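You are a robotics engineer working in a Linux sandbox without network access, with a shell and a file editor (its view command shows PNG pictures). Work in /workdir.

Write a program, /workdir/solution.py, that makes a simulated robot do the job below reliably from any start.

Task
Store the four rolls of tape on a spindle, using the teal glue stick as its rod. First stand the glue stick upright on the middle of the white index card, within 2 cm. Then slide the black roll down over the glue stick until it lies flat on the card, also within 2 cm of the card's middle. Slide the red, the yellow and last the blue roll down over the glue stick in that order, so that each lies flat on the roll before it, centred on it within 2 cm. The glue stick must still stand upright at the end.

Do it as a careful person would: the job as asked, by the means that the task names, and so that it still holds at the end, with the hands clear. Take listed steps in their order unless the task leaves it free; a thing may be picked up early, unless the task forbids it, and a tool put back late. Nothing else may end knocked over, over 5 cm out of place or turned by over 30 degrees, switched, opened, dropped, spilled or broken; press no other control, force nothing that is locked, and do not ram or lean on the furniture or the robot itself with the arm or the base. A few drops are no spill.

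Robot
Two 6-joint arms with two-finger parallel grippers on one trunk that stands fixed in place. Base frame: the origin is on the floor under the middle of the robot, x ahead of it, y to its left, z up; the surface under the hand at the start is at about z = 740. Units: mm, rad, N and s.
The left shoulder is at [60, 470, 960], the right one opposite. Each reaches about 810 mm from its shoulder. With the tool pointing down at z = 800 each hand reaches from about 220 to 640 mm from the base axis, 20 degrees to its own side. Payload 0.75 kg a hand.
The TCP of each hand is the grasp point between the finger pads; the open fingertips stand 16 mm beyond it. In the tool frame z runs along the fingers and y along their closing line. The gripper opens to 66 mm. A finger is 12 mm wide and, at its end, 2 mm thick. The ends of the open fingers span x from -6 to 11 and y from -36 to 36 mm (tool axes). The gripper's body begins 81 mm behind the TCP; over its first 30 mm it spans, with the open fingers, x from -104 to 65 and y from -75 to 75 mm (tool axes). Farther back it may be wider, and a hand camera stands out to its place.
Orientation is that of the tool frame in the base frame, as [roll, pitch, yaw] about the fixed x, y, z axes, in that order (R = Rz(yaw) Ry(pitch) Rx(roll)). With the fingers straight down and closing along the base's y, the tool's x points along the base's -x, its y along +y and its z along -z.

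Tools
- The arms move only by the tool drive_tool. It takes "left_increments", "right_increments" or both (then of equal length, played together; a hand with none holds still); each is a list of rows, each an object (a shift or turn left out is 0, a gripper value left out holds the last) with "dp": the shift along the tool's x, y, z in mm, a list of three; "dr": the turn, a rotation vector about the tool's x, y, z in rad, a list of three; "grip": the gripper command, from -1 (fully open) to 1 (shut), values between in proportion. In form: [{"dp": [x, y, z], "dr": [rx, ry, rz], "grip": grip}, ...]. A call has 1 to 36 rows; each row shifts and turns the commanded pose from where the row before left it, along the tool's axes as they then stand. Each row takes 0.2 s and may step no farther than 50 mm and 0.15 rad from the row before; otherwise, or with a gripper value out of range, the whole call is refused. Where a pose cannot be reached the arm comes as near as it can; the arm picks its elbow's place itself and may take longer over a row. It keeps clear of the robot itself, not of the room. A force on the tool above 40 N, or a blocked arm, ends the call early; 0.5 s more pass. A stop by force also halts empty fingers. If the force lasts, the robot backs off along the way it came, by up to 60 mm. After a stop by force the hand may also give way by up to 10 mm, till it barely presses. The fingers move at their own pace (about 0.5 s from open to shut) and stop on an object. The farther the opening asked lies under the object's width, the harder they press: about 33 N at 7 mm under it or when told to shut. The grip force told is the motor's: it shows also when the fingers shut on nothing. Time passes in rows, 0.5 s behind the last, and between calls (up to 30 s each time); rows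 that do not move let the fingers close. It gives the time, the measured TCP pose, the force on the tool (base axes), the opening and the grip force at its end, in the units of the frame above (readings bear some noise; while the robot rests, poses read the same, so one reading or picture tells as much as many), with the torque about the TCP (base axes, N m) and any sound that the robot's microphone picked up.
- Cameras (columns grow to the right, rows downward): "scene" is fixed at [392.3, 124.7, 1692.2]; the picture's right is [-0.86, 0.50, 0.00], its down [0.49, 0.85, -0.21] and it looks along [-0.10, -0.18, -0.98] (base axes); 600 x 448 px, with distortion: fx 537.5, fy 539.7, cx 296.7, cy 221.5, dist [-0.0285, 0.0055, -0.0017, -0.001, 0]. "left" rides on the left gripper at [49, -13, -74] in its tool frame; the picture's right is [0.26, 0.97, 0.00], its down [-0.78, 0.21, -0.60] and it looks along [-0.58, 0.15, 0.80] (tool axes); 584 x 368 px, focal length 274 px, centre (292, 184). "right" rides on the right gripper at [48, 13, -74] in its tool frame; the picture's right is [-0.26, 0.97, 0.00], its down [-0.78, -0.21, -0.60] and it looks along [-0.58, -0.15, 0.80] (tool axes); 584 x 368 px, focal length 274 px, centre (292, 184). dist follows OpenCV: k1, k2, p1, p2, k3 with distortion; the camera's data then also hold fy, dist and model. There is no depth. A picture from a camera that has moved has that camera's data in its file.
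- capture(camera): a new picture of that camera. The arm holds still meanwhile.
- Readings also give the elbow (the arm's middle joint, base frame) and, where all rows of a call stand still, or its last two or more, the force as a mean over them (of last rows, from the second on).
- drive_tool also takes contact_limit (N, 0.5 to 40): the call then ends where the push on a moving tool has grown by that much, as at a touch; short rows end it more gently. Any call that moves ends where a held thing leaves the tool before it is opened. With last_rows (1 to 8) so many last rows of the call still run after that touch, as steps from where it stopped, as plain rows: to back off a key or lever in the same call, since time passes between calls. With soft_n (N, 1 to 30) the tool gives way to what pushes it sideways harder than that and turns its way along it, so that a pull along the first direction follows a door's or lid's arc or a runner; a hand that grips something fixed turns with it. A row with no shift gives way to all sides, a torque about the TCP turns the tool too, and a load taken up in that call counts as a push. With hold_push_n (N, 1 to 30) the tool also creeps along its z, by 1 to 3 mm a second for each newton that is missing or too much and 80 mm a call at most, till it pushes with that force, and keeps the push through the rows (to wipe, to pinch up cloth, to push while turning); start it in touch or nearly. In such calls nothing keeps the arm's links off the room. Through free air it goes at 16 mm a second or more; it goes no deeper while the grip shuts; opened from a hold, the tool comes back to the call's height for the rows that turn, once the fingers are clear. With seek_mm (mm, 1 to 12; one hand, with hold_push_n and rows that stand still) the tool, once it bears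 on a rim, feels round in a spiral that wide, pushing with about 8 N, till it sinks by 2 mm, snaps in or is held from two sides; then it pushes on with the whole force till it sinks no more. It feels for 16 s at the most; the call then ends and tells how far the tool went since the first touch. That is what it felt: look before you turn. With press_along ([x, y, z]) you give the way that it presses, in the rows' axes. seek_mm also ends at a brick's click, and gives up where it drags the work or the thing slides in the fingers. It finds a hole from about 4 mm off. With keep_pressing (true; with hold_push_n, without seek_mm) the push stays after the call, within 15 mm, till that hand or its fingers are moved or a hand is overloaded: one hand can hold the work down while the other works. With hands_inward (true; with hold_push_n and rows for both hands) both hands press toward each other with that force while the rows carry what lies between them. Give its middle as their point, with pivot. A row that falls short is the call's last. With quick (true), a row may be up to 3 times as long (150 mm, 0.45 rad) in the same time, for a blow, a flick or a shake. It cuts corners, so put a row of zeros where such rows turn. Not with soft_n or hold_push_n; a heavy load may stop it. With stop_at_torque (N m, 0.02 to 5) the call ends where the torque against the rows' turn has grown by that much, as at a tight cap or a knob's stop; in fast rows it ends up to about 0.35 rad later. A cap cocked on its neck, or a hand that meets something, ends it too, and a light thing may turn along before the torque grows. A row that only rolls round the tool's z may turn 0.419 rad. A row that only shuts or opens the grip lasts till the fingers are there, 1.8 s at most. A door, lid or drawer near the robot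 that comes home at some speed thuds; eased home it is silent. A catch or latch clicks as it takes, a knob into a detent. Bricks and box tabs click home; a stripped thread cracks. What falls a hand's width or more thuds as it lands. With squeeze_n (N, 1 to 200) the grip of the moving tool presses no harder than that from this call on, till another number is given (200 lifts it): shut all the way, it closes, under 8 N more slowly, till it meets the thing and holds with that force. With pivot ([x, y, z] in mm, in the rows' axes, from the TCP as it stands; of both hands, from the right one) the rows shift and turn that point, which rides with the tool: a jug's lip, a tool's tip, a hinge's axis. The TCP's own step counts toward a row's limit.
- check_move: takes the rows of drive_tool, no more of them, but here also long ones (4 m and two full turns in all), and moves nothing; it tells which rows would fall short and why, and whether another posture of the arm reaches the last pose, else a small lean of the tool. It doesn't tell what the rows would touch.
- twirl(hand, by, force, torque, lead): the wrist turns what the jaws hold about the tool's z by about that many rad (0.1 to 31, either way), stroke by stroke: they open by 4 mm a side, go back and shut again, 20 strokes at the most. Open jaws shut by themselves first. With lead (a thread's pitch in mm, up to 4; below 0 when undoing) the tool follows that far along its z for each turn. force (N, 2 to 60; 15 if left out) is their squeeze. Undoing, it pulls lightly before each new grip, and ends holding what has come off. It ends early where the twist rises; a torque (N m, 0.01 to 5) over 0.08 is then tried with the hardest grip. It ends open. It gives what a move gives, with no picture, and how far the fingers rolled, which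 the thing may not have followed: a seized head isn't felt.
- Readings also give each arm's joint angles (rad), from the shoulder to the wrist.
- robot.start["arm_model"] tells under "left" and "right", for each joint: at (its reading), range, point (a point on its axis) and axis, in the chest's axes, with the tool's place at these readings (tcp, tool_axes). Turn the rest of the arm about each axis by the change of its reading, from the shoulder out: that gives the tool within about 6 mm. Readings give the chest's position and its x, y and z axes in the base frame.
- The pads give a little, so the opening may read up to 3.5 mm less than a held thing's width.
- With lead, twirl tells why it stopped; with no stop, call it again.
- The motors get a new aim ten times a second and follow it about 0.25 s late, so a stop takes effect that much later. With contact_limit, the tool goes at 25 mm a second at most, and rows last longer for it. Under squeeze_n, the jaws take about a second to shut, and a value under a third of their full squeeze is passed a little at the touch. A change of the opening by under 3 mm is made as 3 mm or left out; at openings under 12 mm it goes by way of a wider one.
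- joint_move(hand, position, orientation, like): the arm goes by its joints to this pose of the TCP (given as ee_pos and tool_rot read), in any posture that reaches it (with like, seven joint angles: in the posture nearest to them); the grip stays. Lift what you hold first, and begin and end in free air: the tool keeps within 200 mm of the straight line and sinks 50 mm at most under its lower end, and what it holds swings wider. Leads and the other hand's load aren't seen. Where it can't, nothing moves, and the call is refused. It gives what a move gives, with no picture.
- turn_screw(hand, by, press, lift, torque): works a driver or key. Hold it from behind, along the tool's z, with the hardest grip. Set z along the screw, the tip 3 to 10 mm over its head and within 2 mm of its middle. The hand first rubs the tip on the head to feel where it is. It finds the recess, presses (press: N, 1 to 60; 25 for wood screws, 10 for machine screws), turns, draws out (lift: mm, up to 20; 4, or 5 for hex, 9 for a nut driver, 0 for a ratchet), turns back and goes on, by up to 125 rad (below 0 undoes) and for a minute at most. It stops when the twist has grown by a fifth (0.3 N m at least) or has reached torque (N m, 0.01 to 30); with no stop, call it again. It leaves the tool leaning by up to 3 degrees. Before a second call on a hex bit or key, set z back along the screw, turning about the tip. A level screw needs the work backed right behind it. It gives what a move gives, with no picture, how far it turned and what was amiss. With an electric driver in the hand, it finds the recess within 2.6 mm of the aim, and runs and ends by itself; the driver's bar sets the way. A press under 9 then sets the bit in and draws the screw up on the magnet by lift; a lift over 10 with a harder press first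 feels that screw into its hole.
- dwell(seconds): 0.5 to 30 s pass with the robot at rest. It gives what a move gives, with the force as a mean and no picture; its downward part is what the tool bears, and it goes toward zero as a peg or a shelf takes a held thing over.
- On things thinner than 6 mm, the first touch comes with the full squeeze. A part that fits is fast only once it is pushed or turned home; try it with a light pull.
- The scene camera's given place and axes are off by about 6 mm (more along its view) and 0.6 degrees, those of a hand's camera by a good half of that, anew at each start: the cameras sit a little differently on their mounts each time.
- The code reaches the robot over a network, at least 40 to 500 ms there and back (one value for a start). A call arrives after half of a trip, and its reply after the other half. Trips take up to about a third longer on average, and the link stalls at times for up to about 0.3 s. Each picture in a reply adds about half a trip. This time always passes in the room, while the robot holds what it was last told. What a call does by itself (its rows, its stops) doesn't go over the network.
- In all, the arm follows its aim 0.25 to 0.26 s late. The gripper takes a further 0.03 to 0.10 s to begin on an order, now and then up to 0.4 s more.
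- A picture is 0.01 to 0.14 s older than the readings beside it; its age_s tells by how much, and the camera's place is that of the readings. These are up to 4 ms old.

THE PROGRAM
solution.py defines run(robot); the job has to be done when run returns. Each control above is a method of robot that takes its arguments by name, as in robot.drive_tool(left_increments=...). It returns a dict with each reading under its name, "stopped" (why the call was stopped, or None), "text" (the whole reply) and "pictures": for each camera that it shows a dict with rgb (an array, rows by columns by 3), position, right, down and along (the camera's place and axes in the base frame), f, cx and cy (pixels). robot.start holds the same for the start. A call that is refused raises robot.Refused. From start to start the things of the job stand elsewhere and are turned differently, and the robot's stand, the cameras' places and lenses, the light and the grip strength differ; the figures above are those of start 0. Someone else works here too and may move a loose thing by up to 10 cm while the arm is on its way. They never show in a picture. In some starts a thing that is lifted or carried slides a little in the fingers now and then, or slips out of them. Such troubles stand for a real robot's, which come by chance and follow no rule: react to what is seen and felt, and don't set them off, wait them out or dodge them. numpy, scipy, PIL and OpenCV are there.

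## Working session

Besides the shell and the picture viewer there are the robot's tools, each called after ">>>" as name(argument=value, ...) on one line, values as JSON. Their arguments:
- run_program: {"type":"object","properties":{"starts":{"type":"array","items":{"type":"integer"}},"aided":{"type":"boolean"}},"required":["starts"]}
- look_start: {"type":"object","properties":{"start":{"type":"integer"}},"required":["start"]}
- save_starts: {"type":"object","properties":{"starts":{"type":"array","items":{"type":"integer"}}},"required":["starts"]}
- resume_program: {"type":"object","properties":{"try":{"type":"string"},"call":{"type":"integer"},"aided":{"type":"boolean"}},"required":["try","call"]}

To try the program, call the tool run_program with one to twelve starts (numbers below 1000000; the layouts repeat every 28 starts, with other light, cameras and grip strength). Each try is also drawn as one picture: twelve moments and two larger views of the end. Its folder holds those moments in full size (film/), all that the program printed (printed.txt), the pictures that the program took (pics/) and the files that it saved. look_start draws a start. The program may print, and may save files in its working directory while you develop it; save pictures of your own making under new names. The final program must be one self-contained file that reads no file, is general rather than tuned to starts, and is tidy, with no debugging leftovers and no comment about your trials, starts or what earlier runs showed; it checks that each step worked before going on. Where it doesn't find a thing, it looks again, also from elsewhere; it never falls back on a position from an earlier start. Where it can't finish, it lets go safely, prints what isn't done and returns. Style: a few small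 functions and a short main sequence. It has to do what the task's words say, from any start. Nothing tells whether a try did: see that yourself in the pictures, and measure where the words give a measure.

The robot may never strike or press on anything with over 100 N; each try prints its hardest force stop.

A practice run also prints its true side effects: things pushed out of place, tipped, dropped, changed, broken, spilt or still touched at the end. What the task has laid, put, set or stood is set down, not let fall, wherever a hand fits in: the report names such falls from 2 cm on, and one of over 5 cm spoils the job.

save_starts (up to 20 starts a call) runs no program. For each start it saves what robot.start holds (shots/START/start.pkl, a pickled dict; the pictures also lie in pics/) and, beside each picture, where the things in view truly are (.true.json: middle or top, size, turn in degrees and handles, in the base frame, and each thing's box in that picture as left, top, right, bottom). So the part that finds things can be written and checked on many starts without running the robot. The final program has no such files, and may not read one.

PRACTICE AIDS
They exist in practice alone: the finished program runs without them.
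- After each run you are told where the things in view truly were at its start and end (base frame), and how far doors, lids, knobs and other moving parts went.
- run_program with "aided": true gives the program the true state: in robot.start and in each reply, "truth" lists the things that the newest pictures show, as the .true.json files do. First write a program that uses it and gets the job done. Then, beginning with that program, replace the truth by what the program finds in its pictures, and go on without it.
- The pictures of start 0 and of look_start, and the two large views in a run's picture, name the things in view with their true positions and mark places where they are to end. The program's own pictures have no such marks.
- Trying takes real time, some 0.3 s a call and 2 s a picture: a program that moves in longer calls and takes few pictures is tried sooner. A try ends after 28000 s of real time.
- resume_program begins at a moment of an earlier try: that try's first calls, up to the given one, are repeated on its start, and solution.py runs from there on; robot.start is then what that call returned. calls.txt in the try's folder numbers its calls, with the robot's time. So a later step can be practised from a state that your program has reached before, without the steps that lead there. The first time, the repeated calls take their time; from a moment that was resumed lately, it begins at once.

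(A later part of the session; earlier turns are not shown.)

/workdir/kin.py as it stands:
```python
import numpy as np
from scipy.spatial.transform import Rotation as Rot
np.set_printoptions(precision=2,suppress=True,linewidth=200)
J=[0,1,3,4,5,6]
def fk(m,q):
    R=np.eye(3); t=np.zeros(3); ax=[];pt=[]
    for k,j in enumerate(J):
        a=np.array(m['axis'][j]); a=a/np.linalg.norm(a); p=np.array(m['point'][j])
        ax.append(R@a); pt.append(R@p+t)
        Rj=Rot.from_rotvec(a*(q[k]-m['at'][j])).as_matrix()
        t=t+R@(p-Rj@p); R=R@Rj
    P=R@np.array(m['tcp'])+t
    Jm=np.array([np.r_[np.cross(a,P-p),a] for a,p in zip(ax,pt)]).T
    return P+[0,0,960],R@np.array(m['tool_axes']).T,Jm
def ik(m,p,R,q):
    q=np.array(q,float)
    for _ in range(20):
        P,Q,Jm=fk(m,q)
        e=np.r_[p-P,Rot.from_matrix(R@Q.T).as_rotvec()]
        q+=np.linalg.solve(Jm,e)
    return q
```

View /workdir/pics/h.png

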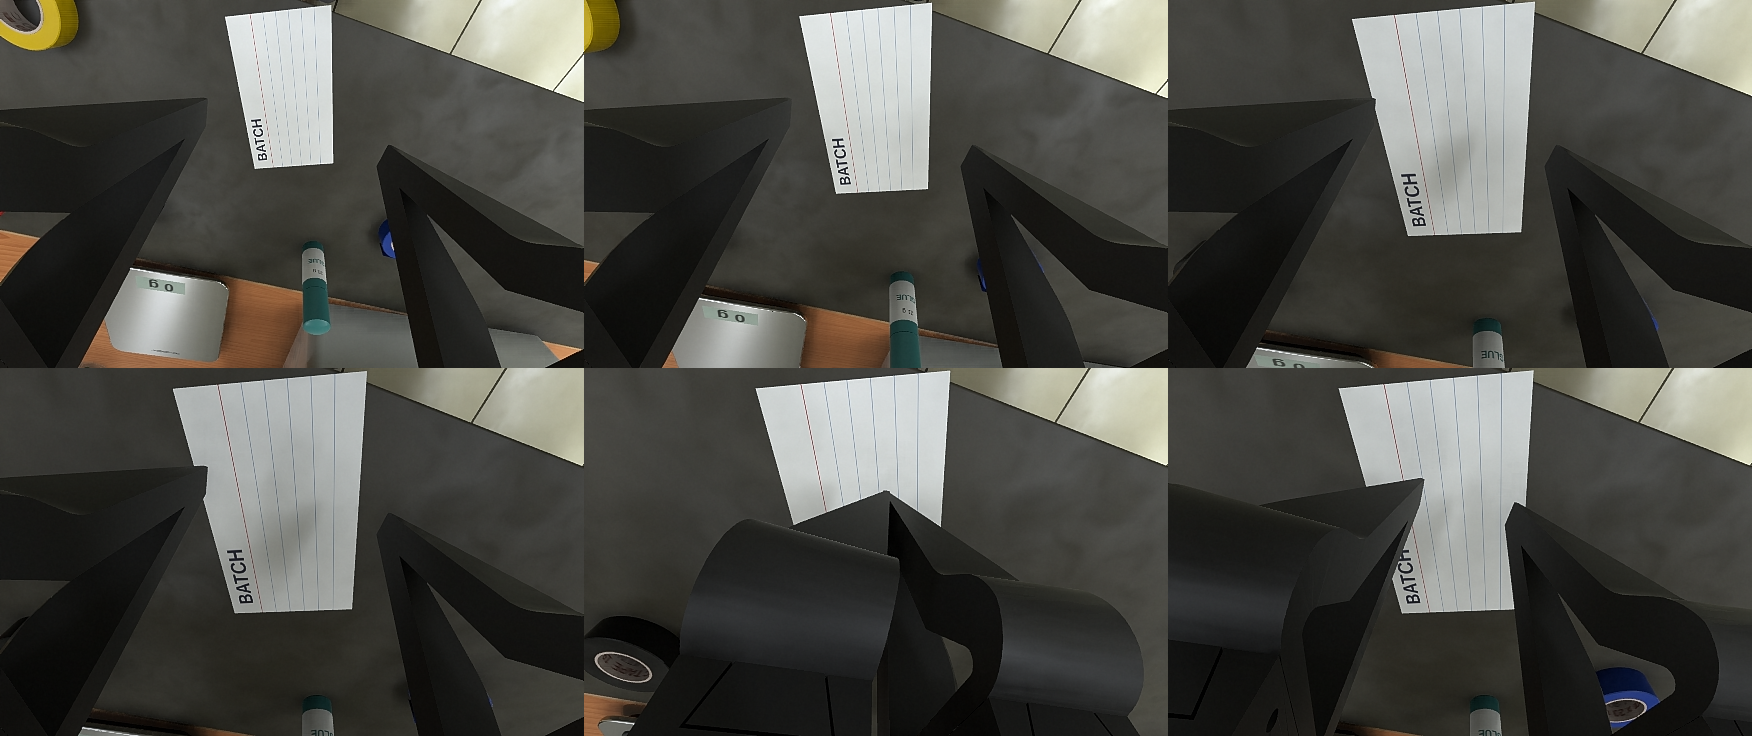

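```bash
cd /workdir; cat > vis0.py <<'E'
from kin import *
import cv2
from scipy.ndimage import map_coordinates
from scipy.optimize import least_squares
def card_quad(rgb,seed=None):
    g=rgb.astype(float).min(2)
    out=[]
    m=(cv2.GaussianBlur(g,(0,0),1.5)>0.65*np.percentile(g,99)).astype(np.uint8)
    for c in cv2.findContours(m,cv2.RETR_EXTERNAL,cv2.CHAIN_APPROX_NONE)[0]:
        if cv2.contourArea(c)<1500: continue
        a=cv2.approxPolyDP(cv2.convexHull(c),5,True)[:,0].astype(float)
        if len(a)!=4 or a.min()<2 or a[:,0].max()>581 or a[:,1].max()>365: continue
        for it in range(2):
            lines=[]
            for i in range(4):
                p,q=a[i],a[(i+1)%4]; d=(q-p)/np.linalg.norm(q-p); n=np.array([d[1],-d[0]])
                if n@(p-a.mean(0))<0:n=-n
                P=p+np.linspace(.08,.92,40)[:,None]*(q-p); s=np.arange(-5,5.01,.25)
                S=P[:,None]+s[None,:,None]*n
                v=map_coordinates(cv2.GaussianBlur(g,(0,0),.8),[S[...,1],S[...,0]],order=3,mode='nearest')
                k=np.argmin(np.gradient(v,axis=1),1)
                E=P+s[k][:,None]*n
                l=cv2.fitLine(E.astype(np.float32),cv2.DIST_HUBER,0.5,.01,.01).ravel()
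                lines.append(np.cross([l[2],l[3],1],[l[2]+l[0],l[3]+l[1],1]))
            a=np.array([np.cross(lines[i-1],lines[i]) for i in range(4)]); a=a[:,:2]/a[:,2:]
        out.append(a)
    return out
def camR(p): return np.array([p['right'],p['down'],p['along']]).T
def card_pts(t):
    y=np.radians(t['yaw']); u=np.array([np.cos(y),np.sin(y),0]); v=np.array([-np.sin(y),np.cos(y),0])
    return np.array([np.array(t['centre'])+a*63.5*u+b*38.1*v for a,b in[(1,1),(1,-1),(-1,-1),(-1,1)]])
def proj(X,c,R,p):
    Y=(X-c)@R; return Y[:,:2]/Y[:,2:]*p['f']+[p['cx']-.5,p['cy']-.5]
def true_cam(p,card):
    X=card_pts(card); R0=camR(p); u0=proj(X,p['position'],R0,p)
    qs=card_quad(p['rgb'])
    if not qs: return None
    a=min(qs,key=lambda a:np.linalg.norm(a.mean(0)-u0.mean(0)))
    if np.linalg.norm(a.mean(0)-u0.mean(0))>60: return None
    a=min([np.roll(b,k,0) for b in(a,a[::-1]) for k in range(4)],key=lambda b:np.abs(b-b.mean(0)-u0+u0.mean(0)).sum())
    r=least_squares(lambda x:(proj(X,p['position']+x[:3],Rot.from_rotvec(x[3:]).as_matrix()@R0,p)-a).ravel(),np.zeros(6))
    return r.x,np.abs(r.fun).max()
E
cat > a2.py <<'E'
from vis0 import *
import pickle
L=pickle.load(open('runs/002_start0/log.pkl','rb'))
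for h,rows,r in L:
    if h!='cap': last=r; continue
    p=r['pictures']['left']; card=[t for t in r['truth'] if t['name']=='index card'][0]
    o=true_cam(p,card)
    if o:
        x,e=o; tcp=np.array(last['left_ee_pos'])
        tt=p['position']+x[:3]+Rot.from_rotvec(x[3:]).apply(tcp-p['position'])
        R=Rot.from_euler('xyz',last['left_tool_rot']).as_matrix()
        print(tcp,'dcam',x[:3],'drot',np.degrees(x[3:]),'dtcp',tt-tcp,round(e,2),R.T@(p['position']-tcp),np.round((R.T@camR(p)).T.ravel()*100,1))
print(r['taken'],r['text'])
E
python3 a2.py
```

```text
[288.   26.5 893.8] dcam [ 1.49 -0.51  2.29] drot [-2.92  1.97  1.93] dtcp [-1.5  -2.7   0.01] 0.06 [ 49.08 -13.39 -72.7 ] [ 25.8  96.6   0.  -77.4  20.7 -59.8 -57.8  15.4  80.1]
[289.4  23.1 848.5] dcam [2.38 0.31 2.71] drot [-3.05  1.97  2.28] dtcp [-0.65 -1.75  0.43] 0.05 [ 49.07 -13.16 -72.77] [ 25.7  96.6   0.1 -77.5  20.6 -59.8 -57.8  15.3  80.2]
[286.6  25.  786.2] dcam [ 2.8  -0.49  2.95] drot [-2.79  1.77  2.68] dtcp [-0.13 -1.91  0.85] 0.13 [ 49.28 -12.54 -72.97] [ 25.6  96.7   0.1 -77.5  20.6 -59.8 -57.8  15.2  80.1]
[287.8  23.3 789.7] dcam [ 2.99 -0.62  2.92] drot [-2.74  1.82  2.68] dtcp [ 0.01 -1.97  0.79] 0.13 [ 49.14 -12.98 -73.19] [ 25.7  96.6  -0.1 -77.5  20.6 -59.7 -57.7  15.4  80.2]
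[288.9  23.4 788.9] dcam [ 2.82 -0.46  2.87] drot [-2.87  1.75  2.68] dtcp [-0.04 -1.98  0.8 ] 0.14 [ 48.95 -12.75 -73.27] [ 25.7  96.6   0.  -77.5  20.7 -59.7 -57.7  15.4  80.2]
[288.9  23.6 788.8] dcam [-60.95 -32.47 -26.74] drot [ 11.24 -31.86   5.14] dtcp [-32.49 -15.91  13.61] 29.71 [ 48.94 -12.65 -73.17] [ 25.7  96.6  -0.1 -77.5  20.6 -59.8 -57.7  15.4  80.2]
[288.9  23.8 788.6] dcam [ 2.61 -1.64  2.52] drot [-2.43  1.63  2.92] dtcp [-0.16 -2.38  0.62] 1.37 [ 49.05 -12.6  -73.29] [ 25.6  96.7   0.1 -77.5  20.6 -59.7 -57.8  15.3  80.2]
[289.1  24.4 788.6] dcam [ 2.77 -0.31  2.67] drot [-2.81  1.77  2.67] dtcp [-0.14 -1.75  0.56] 0.09 [ 49.24 -13.3  -73.2 ] [ 25.6  96.7  -0.  -77.5  20.5 -59.8 -57.8  15.3  80.1]
 taken
```

```bash
cd /workdir; cat > core0.py <<'E'
import numpy as np, pickle
from scipy.spatial.transform import Rotation as Rot
np.set_printoptions(precision=2,suppress=True,linewidth=200)
LOG=[]
JOINTS=[0,1,3,4,5,6]
def turn(v): return Rot.from_rotvec(v).as_matrix()
def rotvec(R): return Rot.from_matrix(R).as_rotvec()
def stance(az,tilt): return turn([0,0,az])@turn([0,-tilt,0])@np.diag([-1.,1,-1])
class Arm:
    def __init__(s,robot,side):
        s.robot,s.side=robot,side
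        m=robot.start['arm_model'][side]; chest=np.array(robot.start['chest position'])
        s.axes=np.array(m['axis'])[JOINTS]; s.axes/=np.linalg.norm(s.axes,axis=1)[:,None]
        s.points=np.array(m['point'])[JOINTS]+chest; s.q0=np.array(m['at'])[JOINTS]
        s.home=(np.array(m['tcp'])+chest,turn(rotvec(np.array(m['tool_axes']).T)))
        s.read(robot.start); s.cmd=(s.p,s.R)
        s.mid=np.zeros(6); s.half=np.array([2,14,7,3,4,3])*1e-3
    def fk(s,q):
        R,t,ax,pt=np.eye(3),np.zeros(3),[],[]
        for a,p,d in zip(s.axes,s.points,q-s.q0):
            ax.append(R@a); pt.append(R@p+t)
            R=R@turn(a*d); t=pt[-1]-R@p
        P=R@s.home[0]+t
        return P,R@s.home[1],np.hstack([np.cross(ax,P-np.array(pt)),ax]).T
    def ik(s,p,R,q):
        for _ in range(30):
            P,Q,J=s.fk(q); d=np.linalg.solve(J,np.r_[p-P,rotvec(R@Q.T)])
            q=q+d*min(1,.3/max(np.abs(d).max(),1e-9))
            if np.abs(d).max()<1e-4: break
        return q
    def read(s,r):
        s.r=r; s.p=np.array(r[s.side+'_ee_pos']); s.R=Rot.from_euler('xyz',r[s.side+'_tool_rot']).as_matrix()
        s.q=s.ik(s.p,s.R,np.array(r[s.side+'_joint angles'])[JOINTS])
    def send(s,qs,**k):
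        rows=[]
        for q in qs:
            p,R,_=s.fk(q); rows.append({'dp':list(s.cmd[1].T@(p-s.cmd[0])),'dr':list(rotvec(s.cmd[1].T@R))}); s.cmd=(p,R)
        q0=s.q
        s.read(s.robot.drive_tool(**{s.side+'_increments':rows},**k))
        LOG.append(('mv',s.side,dict(q0=q0,qs=np.array(qs),q1=s.q,r=s.r)))
        if s.r['stopped']: print('STOP',s.r['text'])
    def move(s,p,R,step=30):
        w=rotvec(R@s.R.T); n=int(max(np.linalg.norm(p-s.p)/step,np.linalg.norm(w)/.1))+1
        qs=[s.q]
        for f in np.arange(1,n+1)/n: qs.append(s.ik(s.p+f*(p-s.p),turn(f*w)@s.R,qs[-1]))
        qs=np.array(qs); sg=np.clip(np.diff(qs,axis=0)/5e-4,-1,1)
        c=qs[1:]+s.mid+sg*s.half
        s.send([qs[0]+s.mid+.7*sg[0]*s.half,*c,c[-1],c[-1],qs[-1]+s.mid])
        e=qs[-1]-s.q
        print(s.side,'dq',np.round((qs[-1]-qs[0])*1e3,1),'qerr',np.round(e*1e3,1),'perr',np.round(p-s.p,1))
        return e
    def grip(s,g,**k):
        s.read(s.robot.drive_tool(**{s.side+'_increments':[{'grip':g}]},**k)); LOG.append(('grip',s.side,s.r))
    def az(s,p): d=p-s.points[1]; return np.arctan2(d[1],d[0])
    def cap(s,c=None):
        r=s.robot.capture(camera=c or s.side); LOG.append(('cap',c or s.side,dict(r,last=s.r))); return r
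E
cat core0.py - > solution.py <<'E'
def run(robot):
    T=robot.start['truth']; rng=np.random.default_rng(0)
    card=np.array([t for t in T if t['name']=='index card'][0]['centre'])
    A={h:Arm(robot,h) for h in['left','right']}
    def park(a):
        p=np.array([330,a.points[1][1]*.8,1020.]); a.move(p,stance(a.az(p),.35))
    for a in A.values(): park(a)
    a.cap('scene')
    for a in A.values():
        az=a.az(card); u=np.array([np.cos(az),np.sin(az),0]); v=np.array([-u[1],u[0],0]); Z=np.array([0,0,1.])
        for d,daz,t in [(160*Z-40*u,0,.35),(110*Z-40*u,0,.35),(110*Z-40*u+50*v,0,.35),(110*Z-40*u-50*v,0,.35),(110*Z-110*u,0,.35),(110*Z-10*u,0,.35),(110*Z-60*u,.7,.35),(110*Z-60*u,-.7,.35),(110*Z-70*u,0,0),(110*Z-40*u,0,.7),(50*Z-30*u,0,.35)]:
            R=stance(az+daz,t); a.move(card+d,R); a.cap()
        a.grip(0); a.cap(); a.grip(-1)
        for i in range(30):
            a.move(card+110*Z+rng.normal(size=3)*[1.5,5][i%2],R)
        for i in range(8): a.move(card+(100-10*i)*Z,R,4)
        a.move(card+200*Z,R)
        park(a)
    pickle.dump(LOG,open('log.pkl','wb'))
E
```

```text
(no output)
```

>>> run_program(starts=[5,11,12], aided=true)

```text
start 5: the program ran to its end; ended at 247 s after 133 calls; force stops 0; side effects: none; picture: runs/003_start5/film.png
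truly, at the start (base frame, mm): glue stick middle [470.0, 150.0, 781.0], turned -90.0 degrees; index card middle [302.0, 17.0, 740.0], turned 15.0 degrees; insulating tape roll middle [484.0, -8.0, 749.0], turned -158.0 degrees; insulating tape roll middle [495.0, -158.0, 749.0], turned 86.0 degrees; insulating tape roll middle [382.0, -100.0, 749.0], turned 27.0 degrees; insulating tape roll middle [401.0, 250.0, 749.0], turned -1.0 degrees; glue stick cap middle [470.0, 150.0, 820.0], turned -90.0 degrees; large gear wheel middle [595.0, 209.0, 825.0], turned -90.0 degrees; large gear wheel middle [591.0, 255.0, 825.0], turned -90.0 degrees; large gear wheel middle [623.0, 234.0, 825.0], turned -90.0 degrees; five-hole strut middle [596.0, 325.0, 826.0], turned 10.0 degrees; five-hole strut middle [595.0, 341.0, 826.0], turned 7.0 degrees; five-hole strut middle [594.0, 357.0, 826.0], turned 4.0 degrees; three-hole strut middle [670.0, 336.0, 826.0], turned 103.0 degrees; kitchen scale tare button middle [578.0, -71.0, 759.0], slid to -0.0 (shut 0.0, open 2.0); four-hole strut middle [716.0, 205.0, 826.0], turned 2.0 degrees
truly, at the end (base frame, mm): glue stick middle [470.0, 150.0, 781.0], turned -90.0 degrees; index card middle [302.0, 17.0, 740.0], turned 15.0 degrees; insulating tape roll middle [484.0, -8.0, 749.0], turned -158.0 degrees; insulating tape roll middle [495.0, -158.0, 749.0], turned 86.0 degrees; insulating tape roll middle [382.0, -100.0, 749.0], turned 27.0 degrees; insulating tape roll middle [401.0, 250.0, 749.0], turned -1.0 degrees; plastic bag middle [584.0, 476.0, 886.0]; five-hole strut middle [594.0, 357.0, 826.0], turned 4.0 degrees; five-hole strut middle [595.0, 341.0, 826.0], turned 7.0 degrees; glue stick cap middle [470.0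, 150.0, 820.0], turned -90.0 degrees; five-hole strut middle [596.0, 325.0, 826.0], turned 10.0 degrees; large gear wheel middle [572.0, 515.0, 825.0], turned -90.0 degrees; large gear wheel middle [591.0, 255.0, 825.0], turned -90.0 degrees; large gear wheel middle [595.0, 209.0, 825.0], turned -90.0 degrees; large gear wheel middle [623.0, 234.0, 825.0], turned -90.0 degrees; computer power button middle [699.0, -450.0, 970.0], slid to -0.0 (shut 0.0, open 2.0)
truly, parts that move: kitchen scale tare button slides from 0 (shut) to 2 (open) mm: -0 at the start, -0 to -0 on the way, -0 at the end; computer power button slides from 0 (shut) to 2 (open) mm: -0 at the start, -0 to -0 on the way, -0 at the end
[ 0.2  2.6 10.6]
right dq [-10.  -13.9 -15.4  10.5   9.2 -17.6] qerr [  2.3 -13.4   4.9   4.4  -1.4   4.2] perr [-1.6  1.   5.8]
right dq [  3.1 -14.3  24.6   4.  -20.2   5.3] qerr [  2.5 -14.7   1.2   6.5   0.5  -1. ] perr [-1.4  2.1  7.5]
right dq [  1.1 -38.7  13.    7.2  12.7  -2.8] qerr [  1.8 -23.    4.1  -0.7   0.9   6.6] perr [-0.3  1.3 11. ]
right dq [ 5.5 -1.1 -9.9 -2.6 -7.  11.5] qerr [ 3.3 -0.4 -2.2  4.9 -1.4  5.8] perr [-1.7  2.   1. ]
right dq [  7.2   6.5   8.7   2.8 -19.2  10.9] qerr [ 5.7  2.6 -5.7  0.6  0.2  8.4] perr [-2.2  2.8  0.5]
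right dq [ -0.   -3.1 -17.    3.6  17.1   0.6] qerr [ 0.9 -3.1 -7.9  1.6 -2.   0.3] perr [0.9 3.3 4.4]
right dq [ 27.1 -12.3   7.6 -12.   -8.1  35.2] qerr [  2.3 -11.7  -6.    5.8   6.5  -5.5] perr [-0.9  2.8  7.8]
right dq [-21.7 -11.9 -21.5  18.3  22.1 -37.5] qerr [ -0.8 -11.4  -4.4  10.   -1.2  -4.7] perr [0.5 3.  7.7]
right dq [ -1.1   8.   -0.9  10.1 -24.1  -5.1] qerr [-0.6 -4.1  1.   8.6 -0.9 -3.7] perr [-0.5  0.6  2. ]
right dq [ -4.8 -12.7 -17.8  10.7  26.5  -9.3] qerr [ -3.4 -12.2  -7.9   7.4   7.2  -0.6] perr [2.  2.  8.8]
right dq [  3.7  -7.  -18.4   3.7  12.4   8.9] qerr [-2.6 -7.1  0.7  7.7 -1.7 -4.8] perr [0.7 0.6 3.8]
right dq [ -8.4 -12.6  26.   10.7 -21.5 -12.4] qerr [ -3.2 -11.9  -2.4   8.8   4.4  -4.3] perr [1.1 1.  7. ]
right dq [-20.2 -32.7  31.2  17.8  -8.4 -27.2] qerr [  0.2 -18.    1.5   5.3  -3.4   3.5] perr [0.3 2.3 9.4]
right dq [ 19.1  15.1 -24.8  -4.7 -10.3  28.9] qerr [ 0.3 -6.2  4.2 10.7 -6.  -6.3] perr [-1.2  1.1  2.4]
right dq [  0.3  11.   11.3  10.7 -30.3  -6.3] qerr [ 0.  -2.  -1.8  3.2  2.9  1.9] perr [-0.2  0.5  1.5]
right dq [  0.   15.8   4.1   3.2 -20.9   1.9] qerr [ 0.9 -2.1  1.  12.7 -3.9 -7.7] perr [-1.5  1.5  1.1]
right dq [  0.9  16.4   5.8  12.7 -27.2  -7.7] qerr [ 1.1 -0.7 -1.4  6.2 -3.9 -5.2] perr [-0.6  1.8  1.1]
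right dq [  1.1  18.4   2.2   6.2 -26.7  -5.2] qerr [-0.8 -4.3  1.4  4.  -3.1  0.4] perr [0.3 0.7 2.1]
right dq [ -0.8  15.4   4.    4.  -25.4   0.4] qerr [ 0.5 -4.6  3.4 -0.9 -0.8  6.6] perr [-0.3 -0.2  1.5]
right dq [  0.5  15.7   4.8  -0.9 -22.5   6.6] qerr [ 0.8 -2.6 -2.3  5.2 -1.1  3.6] perr [-0.2  1.8  2.2]
right dq [  0.8  18.2  -2.    5.2 -22.2   3.6] qerr [ 0.7 -3.1  3.1  6.7 -5.  -5.4] perr [-0.8  0.8  1.1]
right dq [   0.7 -267.7 -158.     6.7  420.7   -5.4] qerr [ -3.1 -17.1  -4.2   8.6  -0.8  -6.3] perr [ 1.   1.4 10.8]
right dq [-777.7 -928.   811.7    8.6   94.3   -6.2] qerr [  8.4   8.5 -13.6 -18.7   8.9  16.5] perr [ 2.2 -0.2  1.9]

start 11: the program ran to its end; ended at 209 s after 133 calls; force stops 0; side effects: none; picture: runs/003_start11/film.png
truly, at the start (base frame, mm): glue stick middle [420.0, 150.0, 781.0], turned -90.0 degrees; index card middle [266.0, 29.0, 740.0], turned 25.0 degrees; insulating tape roll middle [419.0, -70.0, 749.0], turned 163.0 degrees; insulating tape roll middle [379.0, -187.0, 749.0], turned 4.0 degrees; insulating tape roll middle [311.0, -99.0, 749.0], turned -124.0 degrees; insulating tape roll middle [235.0, 163.0, 749.0], turned 37.0 degrees; glue stick cap middle [420.0, 150.0, 820.0], turned -90.0 degrees; large gear wheel middle [545.0, 209.0, 825.0], turned -90.0 degrees; large gear wheel middle [541.0, 255.0, 825.0], turned -90.0 degrees; large gear wheel middle [573.0, 234.0, 825.0], turned -90.0 degrees; kitchen scale tare button middle [528.0, -71.0, 759.0], slid to -0.0 (shut 0.0, open 2.0); five-hole strut middle [546.0, 325.0, 826.0], turned 10.0 degrees; five-hole strut middle [545.0, 341.0, 826.0], turned 7.0 degrees; five-hole strut middle [544.0, 357.0, 826.0], turned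 4.0 degrees; square axle middle [679.0, 222.0, 831.0], turned 47.0 degrees; joining pin middle [653.0, 303.0, 832.0], turned 106.0 degrees
truly, at the end (base frame, mm): glue stick middle [420.0, 150.0, 781.0], turned -90.0 degrees; index card middle [265.0, 30.0, 740.0], turned 25.0 degrees; insulating tape roll middle [419.0, -70.0, 749.0], turned 163.0 degrees; insulating tape roll middle [379.0, -187.0, 749.0], turned 4.0 degrees; insulating tape roll middle [311.0, -99.0, 749.0], turned -124.0 degrees; insulating tape roll middle [235.0, 163.0, 749.0], turned 37.0 degrees; plastic bag middle [534.0, 476.0, 886.0]; five-hole strut middle [544.0, 357.0, 826.0], turned 4.0 degrees; five-hole strut middle [545.0, 341.0, 826.0], turned 7.0 degrees; five-hole strut middle [546.0, 325.0, 826.0], turned 10.0 degrees; large gear wheel middle [541.0, 255.0, 825.0], turned -90.0 degrees; glue stick cap middle [420.0, 150.0, 820.0], turned -90.0 degrees; computer power button middle [649.0, -450.0, 970.0], slid to -0.0 (shut 0.0, open 2.0); large gear wheel middle [545.0, 209.0, 825.0], turned -90.0 degrees; large gear wheel middle [573.0, 234.0, 825.0], turned -90.0 degrees; sorting tray middle [627.0, 372.0, 840.0], turned -86.0 degrees
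truly, parts that move: kitchen scale tare button slides from 0 (shut) to 2 (open) mm: -0 at the start, -0 to -0 on the way, -0 at the end; computer power button slides from 0 (shut) to 2 (open) mm: -0 at the start, -0 to -0 on the way, -0 at the end
  -4.5  13. ] perr [-4.   4.4 12.7]
right dq [ 10.6 -25.9  23.    1.9 -23.1  14.6] qerr [  8.4 -25.9   1.3   7.   -2.4   6.8] perr [-3.8  5.  13.6]
right dq [  7.6 -50.   13.    7.4  10.1   5.7] qerr [  9.7 -28.8   3.   -0.2  -3.2  11.6] perr [-3.6  4.6 14.6]
right dq [ 12.8  -6.5 -11.4  -1.9 -11.1  15.8] qerr [ 9.4 -6.5  2.8  6.   0.7  8.4] perr [-5.5  1.9  2.5]
right dq [ 13.4   0.9  13.    3.8 -16.9  13.8] qerr [  9.6 -14.1  -0.5   6.6  -2.5   4.3] perr [-4.7  4.4  7.9]
right dq [  3.6 -20.4 -10.6   9.8  14.1  -3.8] qerr [  7.2 -21.    3.5   2.9  -2.5  11.6] perr [-3.2  3.2 10.3]
right dq [ 33.9 -27.5  14.2 -11.2  -6.5  47.4] qerr [  9.8 -26.7   3.1  12.5  -0.6   1.8] perr [-5.6  4.6 13.3]
right dq [-14.7 -29.4  -8.1  25.4  13.1 -31. ] qerr [  7.9 -28.7   7.2   8.   -2.5   6.5] perr [-4.4  3.2 13.2]
right dq [  7.4  -9.1  10.9   8.3 -25.7   5.9] qerr [  9.4 -10.3  -0.3   9.3  -0.4   0.2] perr [-5.2  3.7  5.7]
right dq [  4.9 -19.5 -18.1  11.7  26.7  -5.9] qerr [  6.8 -18.2   4.    7.   -0.7   6.3] perr [-3.9  2.6  8.6]
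right dq [ 13.8 -12.4  -7.5   3.4   5.   15.5] qerr [ 10.7 -12.5  10.7   3.3  -6.2   7.1] perr [-6.2  1.5  3.7]
right dq [  5.5 -18.3  36.6   6.  -26.3   0.2] qerr [  8.7 -18.9   5.1  11.7  -1.1  -0.2] perr [-5.5  3.1  8.6]
right dq [ -7.5 -41.1  41.   20.3 -14.8 -22.1] qerr [  7.2 -31.3   3.5  12.6  -2.9  -0.4] perr [-3.8  5.  15.7]
right dq [ 25.4   3.6 -25.5   2.9  -8.9  24.1] qerr [ 10.4 -19.4  10.    7.9  -5.5   4.1] perr [-6.1  2.6  7.6]
right dq [ 10.4  -2.   17.    7.9 -29.9   4.1] qerr [10.1 -3.9  1.5  8.1  0.5  9.2] perr [-6.   2.4  1.6]
right dq [ 10.1  14.1   7.4   8.1 -23.4   9.2] qerr [ 11.7 -18.    3.1   1.7  -0.1  14.8] perr [-5.4  3.9  8.7]
right dq [ 11.7   0.7   7.9   1.7 -23.6  14.8] qerr [ 11.2 -18.    7.4   2.   -7.3  11.2] perr [-5.2  3.8  7.9]
right dq [ 11.2   1.3  11.1   2.  -30.3  11.2] qerr [ 11.8 -18.5   7.4   7.   -4.9   7.6] perr [-6.1  3.9  8. ]
right dq [ 11.8   1.4  10.    7.  -27.3   7.6] qerr [ 12.  -18.3   6.5   4.7  -6.1   7.8] perr [-5.7  4.5  8.3]
right dq [ 12.    2.2   7.9   4.7 -28.    7.8] qerr [ 12.1 -17.1   3.6  13.6  -4.5  -1.7] perr [-6.3  5.5  8.4]
right dq [ 12.1   4.    3.9  13.6 -25.9  -1.7] qerr [ 13.7 -17.1   4.5   8.5  -5.4   7.9] perr [-6.6  5.6  8.2]
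right dq [  13.7 -284.8 -155.6    8.6  422.6    7.8] qerr [  7.8 -30.    4.9   7.5  -6.8   9.1] perr [-4.7  2.8 14.9]
right dq [-836.4 -926.4  797.3    7.5   97.3    9.2] qerr [ 12.5 -14.7  11.2  -9.7   6.4  15.2] perr [-5.1  0.3 -0.3]

start 12: the program ran to its end; ended at 243 s after 133 calls; force stops 0; side effects: none; picture: runs/003_start12/film.png
truly, at the start (base frame, mm): glue stick middle [420.0, 150.0, 781.0], turned -90.0 degrees; index card middle [296.0, 0.0, 740.0], turned 84.0 degrees; insulating tape roll middle [442.0, 1.0, 749.0], turned 171.0 degrees; insulating tape roll middle [514.0, -265.0, 749.0], turned -105.0 degrees; insulating tape roll middle [351.0, -250.0, 749.0], turned -73.0 degrees; insulating tape roll middle [347.0, 156.0, 749.0], turned 99.0 degrees; glue stick cap middle [420.0, 150.0, 820.0], turned -90.0 degrees; large gear wheel middle [545.0, 209.0, 825.0], turned -90.0 degrees; large gear wheel middle [541.0, 255.0, 825.0], turned -90.0 degrees; large gear wheel middle [573.0, 234.0, 825.0], turned -90.0 degrees; five-hole strut middle [546.0, 325.0, 826.0], turned 10.0 degrees; five-hole strut middle [545.0, 341.0, 826.0], turned 7.0 degrees; five-hole strut middle [544.0, 357.0, 826.0], turned 4.0 degrees; kitchen scale middle [610.0, -10.0, 749.0], turned -86.0 degrees; dust cloth middle [543.0, -426.0, 741.0], its own corners [[447.0, -332.0, 741.0], [445.0, -519.0, 742.0], [632.0, -513.0, 744.0], [634.0, -326.0, 743.0]], 95% lying open; square axle middle [679.0, 222.0, 831.0], turned 47.0 degrees
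truly, at the end (base frame, mm): glue stick middle [420.0, 150.0, 781.0], turned -90.0 degrees; index card middle [296.0, 0.0, 740.0], turned 84.0 degrees; insulating tape roll middle [442.0, 1.0, 749.0], turned 171.0 degrees; insulating tape roll middle [514.0, -265.0, 749.0], turned -105.0 degrees; insulating tape roll middle [351.0, -250.0, 749.0], turned -73.0 degrees; insulating tape roll middle [347.0, 156.0, 749.0], turned 99.0 degrees; plastic bag middle [534.0, 476.0, 886.0]; five-hole strut middle [544.0, 357.0, 826.0], turned 4.0 degrees; five-hole strut middle [545.0, 341.0, 826.0], turned 7.0 degrees; five-hole strut middle [546.0, 325.0, 826.0], turned 10.0 degrees; glue stick cap middle [420.0, 150.0, 820.0], turned -90.0 degrees; large gear wheel middle [541.0, 255.0, 825.0], turned -90.0 degrees; computer power button middle [649.0, -450.0, 970.0], slid to -0.0 (shut 0.0, open 2.0); large gear wheel middle [545.0, 209.0, 825.0], turned -90.0 degrees; large gear wheel middle [573.0, 234.0, 825.0], turned -90.0 degrees; sorting tray middle [627.0, 372.0, 840.0], turned -86.0 degrees
truly, parts that move: kitchen scale tare button slides from 0 (shut) to 2 (open) mm: -0 at the start, -0 to -0 on the way, -0 at the end; computer power button slides from 0 (shut) to 2 (open) mm: -0 at the start, -0 to -0 on the way, -0 at the end
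 -11.9   8.   11.5 -11.1  -5.3] perr [-1.4  1.5  4.4]
right dq [  1.6 -12.   26.7  11.  -29.7  -4.2] qerr [  0.1 -11.1   5.2  15.3  -9.1  -9. ] perr [-1.2  2.   4.7]
right dq [ -1.3 -35.3  15.9  16.    4.4 -10.9] qerr [  2.7 -16.7   4.9   9.1  -7.1   1.1] perr [-1.6  2.5  7.6]
right dq [  6.6   5.3  -8.1   7.  -16.1   6.4] qerr [  1.6  -3.3   5.2  14.8 -10.  -13.8] perr [-2.2  1.6  0.7]
right dq [  5.6   4.2  15.8  12.6 -28.1  -8.3] qerr [  1.8  -3.9   1.9  17.1  -8.1 -13.8] perr [-2.2  2.5  2. ]
right dq [ -4.2 -10.2  -9.   20.5   9.  -22. ] qerr [-0.2 -8.5  1.9 12.2 -8.4 -6.8] perr [-0.4  2.3  4.4]
right dq [ 27.  -17.5  16.7  -2.7 -14.1  30.3] qerr [ -0.8 -16.7   2.8  14.9  -6.5  -9.8] perr [-0.4  2.6  8.2]
right dq [-25.8 -17.5 -12.2  28.6   9.1 -43.9] qerr [  0.1 -17.2  10.4  10.3 -10.2  -2.3] perr [-1.1  0.8  6.3]
right dq [ -0.2   3.   14.   10.4 -34.   -2.6] qerr [ -0.4  -2.    1.8  10.2 -11.8  -7.5] perr [-0.1  2.1  1.3]
right dq [ -4.7 -11.6 -16.2  12.6  15.8 -13.4] qerr [ -0.9 -11.2   7.4  11.9  -9.2  -6.3] perr [-0.7  0.9  4.1]
right dq [ 6.5 -6.2 -2.4  7.9 -4.4  3.8] qerr [ -1.   -5.9   9.9  13.3  -7.1 -10.3] perr [-1.7 -0.7  0.4]
right dq [ -7.1 -10.5  33.8  16.5 -26.4 -18.4] qerr [ -1.  -10.7   5.5  15.3  -6.8  -9.1] perr [-1.   1.2  4.3]
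right dq [-18.8 -30.7  37.   25.2 -18.3 -33.6] qerr [ -1.6 -15.    1.4  17.5  -4.2 -13.3] perr [-0.3  2.4  7.6]
right dq [ 18.3  18.  -22.9   6.5 -13.   14. ] qerr [  1.7  -7.4  11.1  15.7 -11.7  -9.8] perr [-2.9  0.6  1.1]
right dq [  1.7  10.7  18.   15.6 -36.7  -9.8] qerr [  0.2  -7.   10.   17.  -13.  -12.6] perr [-2.   0.8  1.4]
right dq [  0.2  11.7  15.8  17.  -37.5 -12.6] qerr [ 0.5 -6.7  7.4 14.6 -8.6 -5.9] perr [-1.8  0.8  1.8]
right dq [  0.5  12.7  12.1  14.6 -32.7  -5.9] qerr [  0.1  -5.5   4.4  16.7  -3.9 -10.2] perr [-1.7  0.8  1.8]
right dq [  0.1  14.5   7.9  16.7 -27.5 -10.2] qerr [ 0.9 -4.4  3.9 13.  -8.5 -6.4] perr [-1.3  1.6  1.7]
right dq [  0.9  16.2   6.4  13.  -31.6  -6.4] qerr [  0.5  -3.9   1.   15.6 -10.2 -12.1] perr [-0.7  2.8  2.4]
right dq [  0.5  17.3   2.4  15.6 -32.7 -12. ] qerr [-0.3 -6.   2.6 13.5 -7.6 -9.2] perr [-0.4  1.9  2.9]
right dq [ -0.3  15.7   2.9  13.5 -29.6  -9.2] qerr [ -0.   -2.6   2.4  16.   -1.8 -11.4] perr [-1.4  0.6  0.8]
right dq [  -0.  -282.  -154.4   16.1  434.4  -11.5] qerr [ -2.3 -14.4  -1.7  14.6  -4.  -11.9] perr [-0.3  1.9  8.4]
right dq [-772.8 -864.9  716.4   14.6  128.4  -11.9] qerr [  2.6   0.8  -4.7 -10.6   0.8   7.1] perr [ 1.3 -0.7  1.4]
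```

```bash
cd /workdir; grep -h -A3 STOP runs/003*/printed.txt | cut -c1-300 | head; cat > a3.py <<'E'
from vis0 import *
import pickle,sys
import matplotlib; matplotlib.use('Agg'); import matplotlib.pyplot as plt
fig,ax=plt.subplots(6,6,figsize=(20,12)); col=0
for d in sys.argv[1:]:
  L=pickle.load(open(d+'/log.pkl','rb'))
  for side in['left','right']:
    M=[r for k,h,r in L if k=='mv' and h==side]
    lag=np.array([r['qs'][-2]-r['q1'] for r in M])*1e3; dq=np.array([r['q1']-r['q0'] for r in M])*1e3
    for j in range(6):
        ax[j,col].scatter(range(len(M)),lag[:,j],c=np.clip(dq[:,j],-4,4),cmap='coolwarm',s=8+8*np.log1p(np.abs(dq[:,j])),vmin=-4,vmax=4); ax[j,col].grid()
    col+=1
    print(d,side,'min z',min(r['r'][side+'_ee_pos'][2] for r in M))
    for k,h,r in L:
        if k!='cap' or h!=side: continue
        p=r['pictures'][h]; card=[t for t in r['truth'] if t['name']=='index card']
        o=card and true_cam(p,card[0])
        if o and o[1]<.6:
            x,e=o; tcp=np.array(r['last'][h+'_ee_pos'])
            tt=p['position']+x[:3]+Rot.from_rotvec(x[3:]).apply(tcp-p['position'])
            R=Rot.from_euler('xyz',r['last'][h+'_tool_rot']).as_matrix()
            print(np.round(tcp),'drot',np.round(np.degrees(x[3:]),1),'tool',np.round(R.T@np.degrees(x[3:]),1),'dtcp',np.round(tt-tcp,1),np.round(R.T@(tt-tcp),1),round(e,2))
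plt.tight_layout(); plt.savefig('pics/lag.png',dpi=80)
E
python3 a3.py runs/003_start5 runs/003_start11 runs/003_start12
```

```text
Traceback (most recent call last):
  File "/workdir/a3.py", line 3, in <module>
    import matplotlib; matplotlib.use('Agg'); import matplotlib.pyplot as plt
    ^^^^^^^^^^^^^^^^^
ModuleNotFoundError: No module named 'matplotlib'
```

View /workdir/pics/lag.png

```text
The path /workdir/pics/lag.png does not exist. Please provide a valid path.
```

```bash
cd /workdir; python3 - <<'E'
s=open('a3.py').read()
s=s.replace("import matplotlib; matplotlib.use('Agg'); import matplotlib.pyplot as plt\nfig,ax=plt.subplots(6,6,figsize=(20,12)); col=0","W=np.full((960,1560,3),255,np.uint8); col=0")
a=s.index("            ax[j,col]"); b=s.index("    col+=1")
s=s[:a]+"""            sc=[4,1.5,3,3,3,3][j]; y0=j*160+80; x0=col*260
            for v in range(-50,51,10):
                if abs(v*sc)<78: cv2.line(W,(x0,int(y0-v*sc)),(x0+250,int(y0-v*sc)),(0,0,0) if v==0 else (220,220,220))
            for i in range(len(M)): cv2.circle(W,(x0+5+int(i*240/len(M)),int(y0-lag[i,j]*sc)),3 if abs(dq[i,j])>30 else 2,(0,0,255) if dq[i,j]>2.5 else (255,0,0) if dq[i,j]<-2.5 else (150,150,150),-1)
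"""+s[b:]
s=s.replace("plt.tight_layout(); plt.savefig('pics/lag.png',dpi=80)","cv2.imwrite('pics/lag.png',W)")
open('a3.py','w').write(s)
E
python3 a3.py runs/003_start5 runs/003_start11 runs/003_start12
```

```text
Traceback (most recent call last):
  File "<stdin>", line 3, in <module>
ValueError: substring not found
Traceback (most recent call last):
  File "/workdir/a3.py", line 3, in <module>
    import matplotlib; matplotlib.use('Agg'); import matplotlib.pyplot as plt
    ^^^^^^^^^^^^^^^^^
ModuleNotFoundError: No module named 'matplotlib'
```

View /workdir/pics/lag.png

```text
The path /workdir/pics/lag.png does not exist. Please provide a valid path.
```

```bash
cd /workdir; python3 - <<'E'
s=open('a3.py').read()
s=s.replace("import matplotlib; matplotlib.use('Agg'); import matplotlib.pyplot as plt\nfig,ax=plt.subplots(6,6,figsize=(20,12)); col=0","W=np.full((960,1560,3),255,np.uint8); col=0")
a=s.index("        ax[j,col]"); b=s.index("    col+=1")
s=s[:a]+"""        sc=[4,1.5,3,3,3,3][j]; y0=j*160+80; x0=col*260
        for v in range(-50,51,10):
            if abs(v*sc)<78: cv2.line(W,(x0,int(y0-v*sc)),(x0+250,int(y0-v*sc)),(0,0,0) if v==0 else (220,220,220))
        for i in range(len(M)): cv2.circle(W,(x0+5+int(i*240/len(M)),int(y0-lag[i,j]*sc)),3 if abs(dq[i,j])>30 else 2,(0,0,255) if dq[i,j]>2.5 else (255,0,0) if dq[i,j]<-2.5 else (150,150,150),-1)
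"""+s[b:]
open('a3.py','w').write(s)
E
python3 a3.py runs/003_start5 runs/003_start11 runs/003_start12
```

```text
runs/003_start5 left min z 769.6
runs/003_start5 right min z 768.9
runs/003_start11 left min z 762.3
[210.  48. 847.] drot [-0.3  4.6  8.4] tool [ 1.2  1.7 -9.3] dtcp [10.4 10.6 -0.9] [ 5.2 13.8 -0.8] 0.55
[244.  85. 845.] drot [-0.3  5.7  7.5] tool [ 2.7 -1.9 -8.8] dtcp [7.7 2.2 4.5] [ 2.4  6.8 -5.6] 0.11
runs/003_start11 right min z 761.8
runs/003_start12 left min z 768.7
[248.  98. 847.] drot [0.6 2.4 1.3] tool [ 1.3  1.6 -1.8] dtcp [10.7  3.2 -3.2] [-0.7 11.   3.8] 0.1
[266.  64. 849.] drot [0.1 3.5 0.4] tool [ 3.1  1.7 -0.4] dtcp [ 6.2  2.4 -2.6] [-0.6  6.6  2.6] 0.07
runs/003_start12 right min z 769.2
[ 247. -100.  847.] drot [-0.4 -0.3  0.4] tool [ 0.2  0.2 -0.5] dtcp [-2.6 -1.  -2.2] [2.7 1.9 1.3] 0.11
[265. -64. 850.] drot [-0.2  0.4  0.7] tool [-0.2  0.3 -0.7] dtcp [-3.  -1.1 -0.6] [2.4 2.2 0.6] 0.07Traceback (most recent call last):
  File "/workdir/a3.py", line 25, in <module>
    plt.tight_layout(); plt.savefig('pics/lag.png',dpi=80)
    ^^^
NameError: name 'plt' is not defined
```

View /workdir/pics/lag.png

```text
The path /workdir/pics/lag.png does not exist. Please provide a valid path.
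```

```bash
cd /workdir; sed -i "s/^plt.tight.*/cv2.imwrite('pics\/lag.png',W)/" a3.py; python3 a3.py runs/003_start5 runs/003_start11 runs/003_start12 >/dev/null
cat > mont.py <<'E'
import sys,cv2,numpy as np
# mont.py out cols scale files...
out,cols,sc=sys.argv[1],int(sys.argv[2]),float(sys.argv[3]); ims=[]
for f in sys.argv[4:]:
    im=cv2.resize(cv2.imread(f),None,fx=sc,fy=sc,interpolation=cv2.INTER_AREA if sc<1 else cv2.INTER_CUBIC)
    cv2.putText(im,f.split('/')[-1][:-4],(3,12),0,.45,(0,255,0),1); ims.append(im)
h=max(i.shape[0] for i in ims); w=max(i.shape[1] for i in ims)
W=np.zeros((h*-(-len(ims)//cols),w*cols,3),np.uint8)
for k,i in enumerate(ims): W[k//cols*h:k//cols*h+i.shape[0],k%cols*w:k%cols*w+i.shape[1]]=i
cv2.imwrite(out,W)
E
python3 mont.py pics/h.png 4 .55 $(ls runs/003_start11/pics/*left.png | tail -12)
```

```text
(no output)
```

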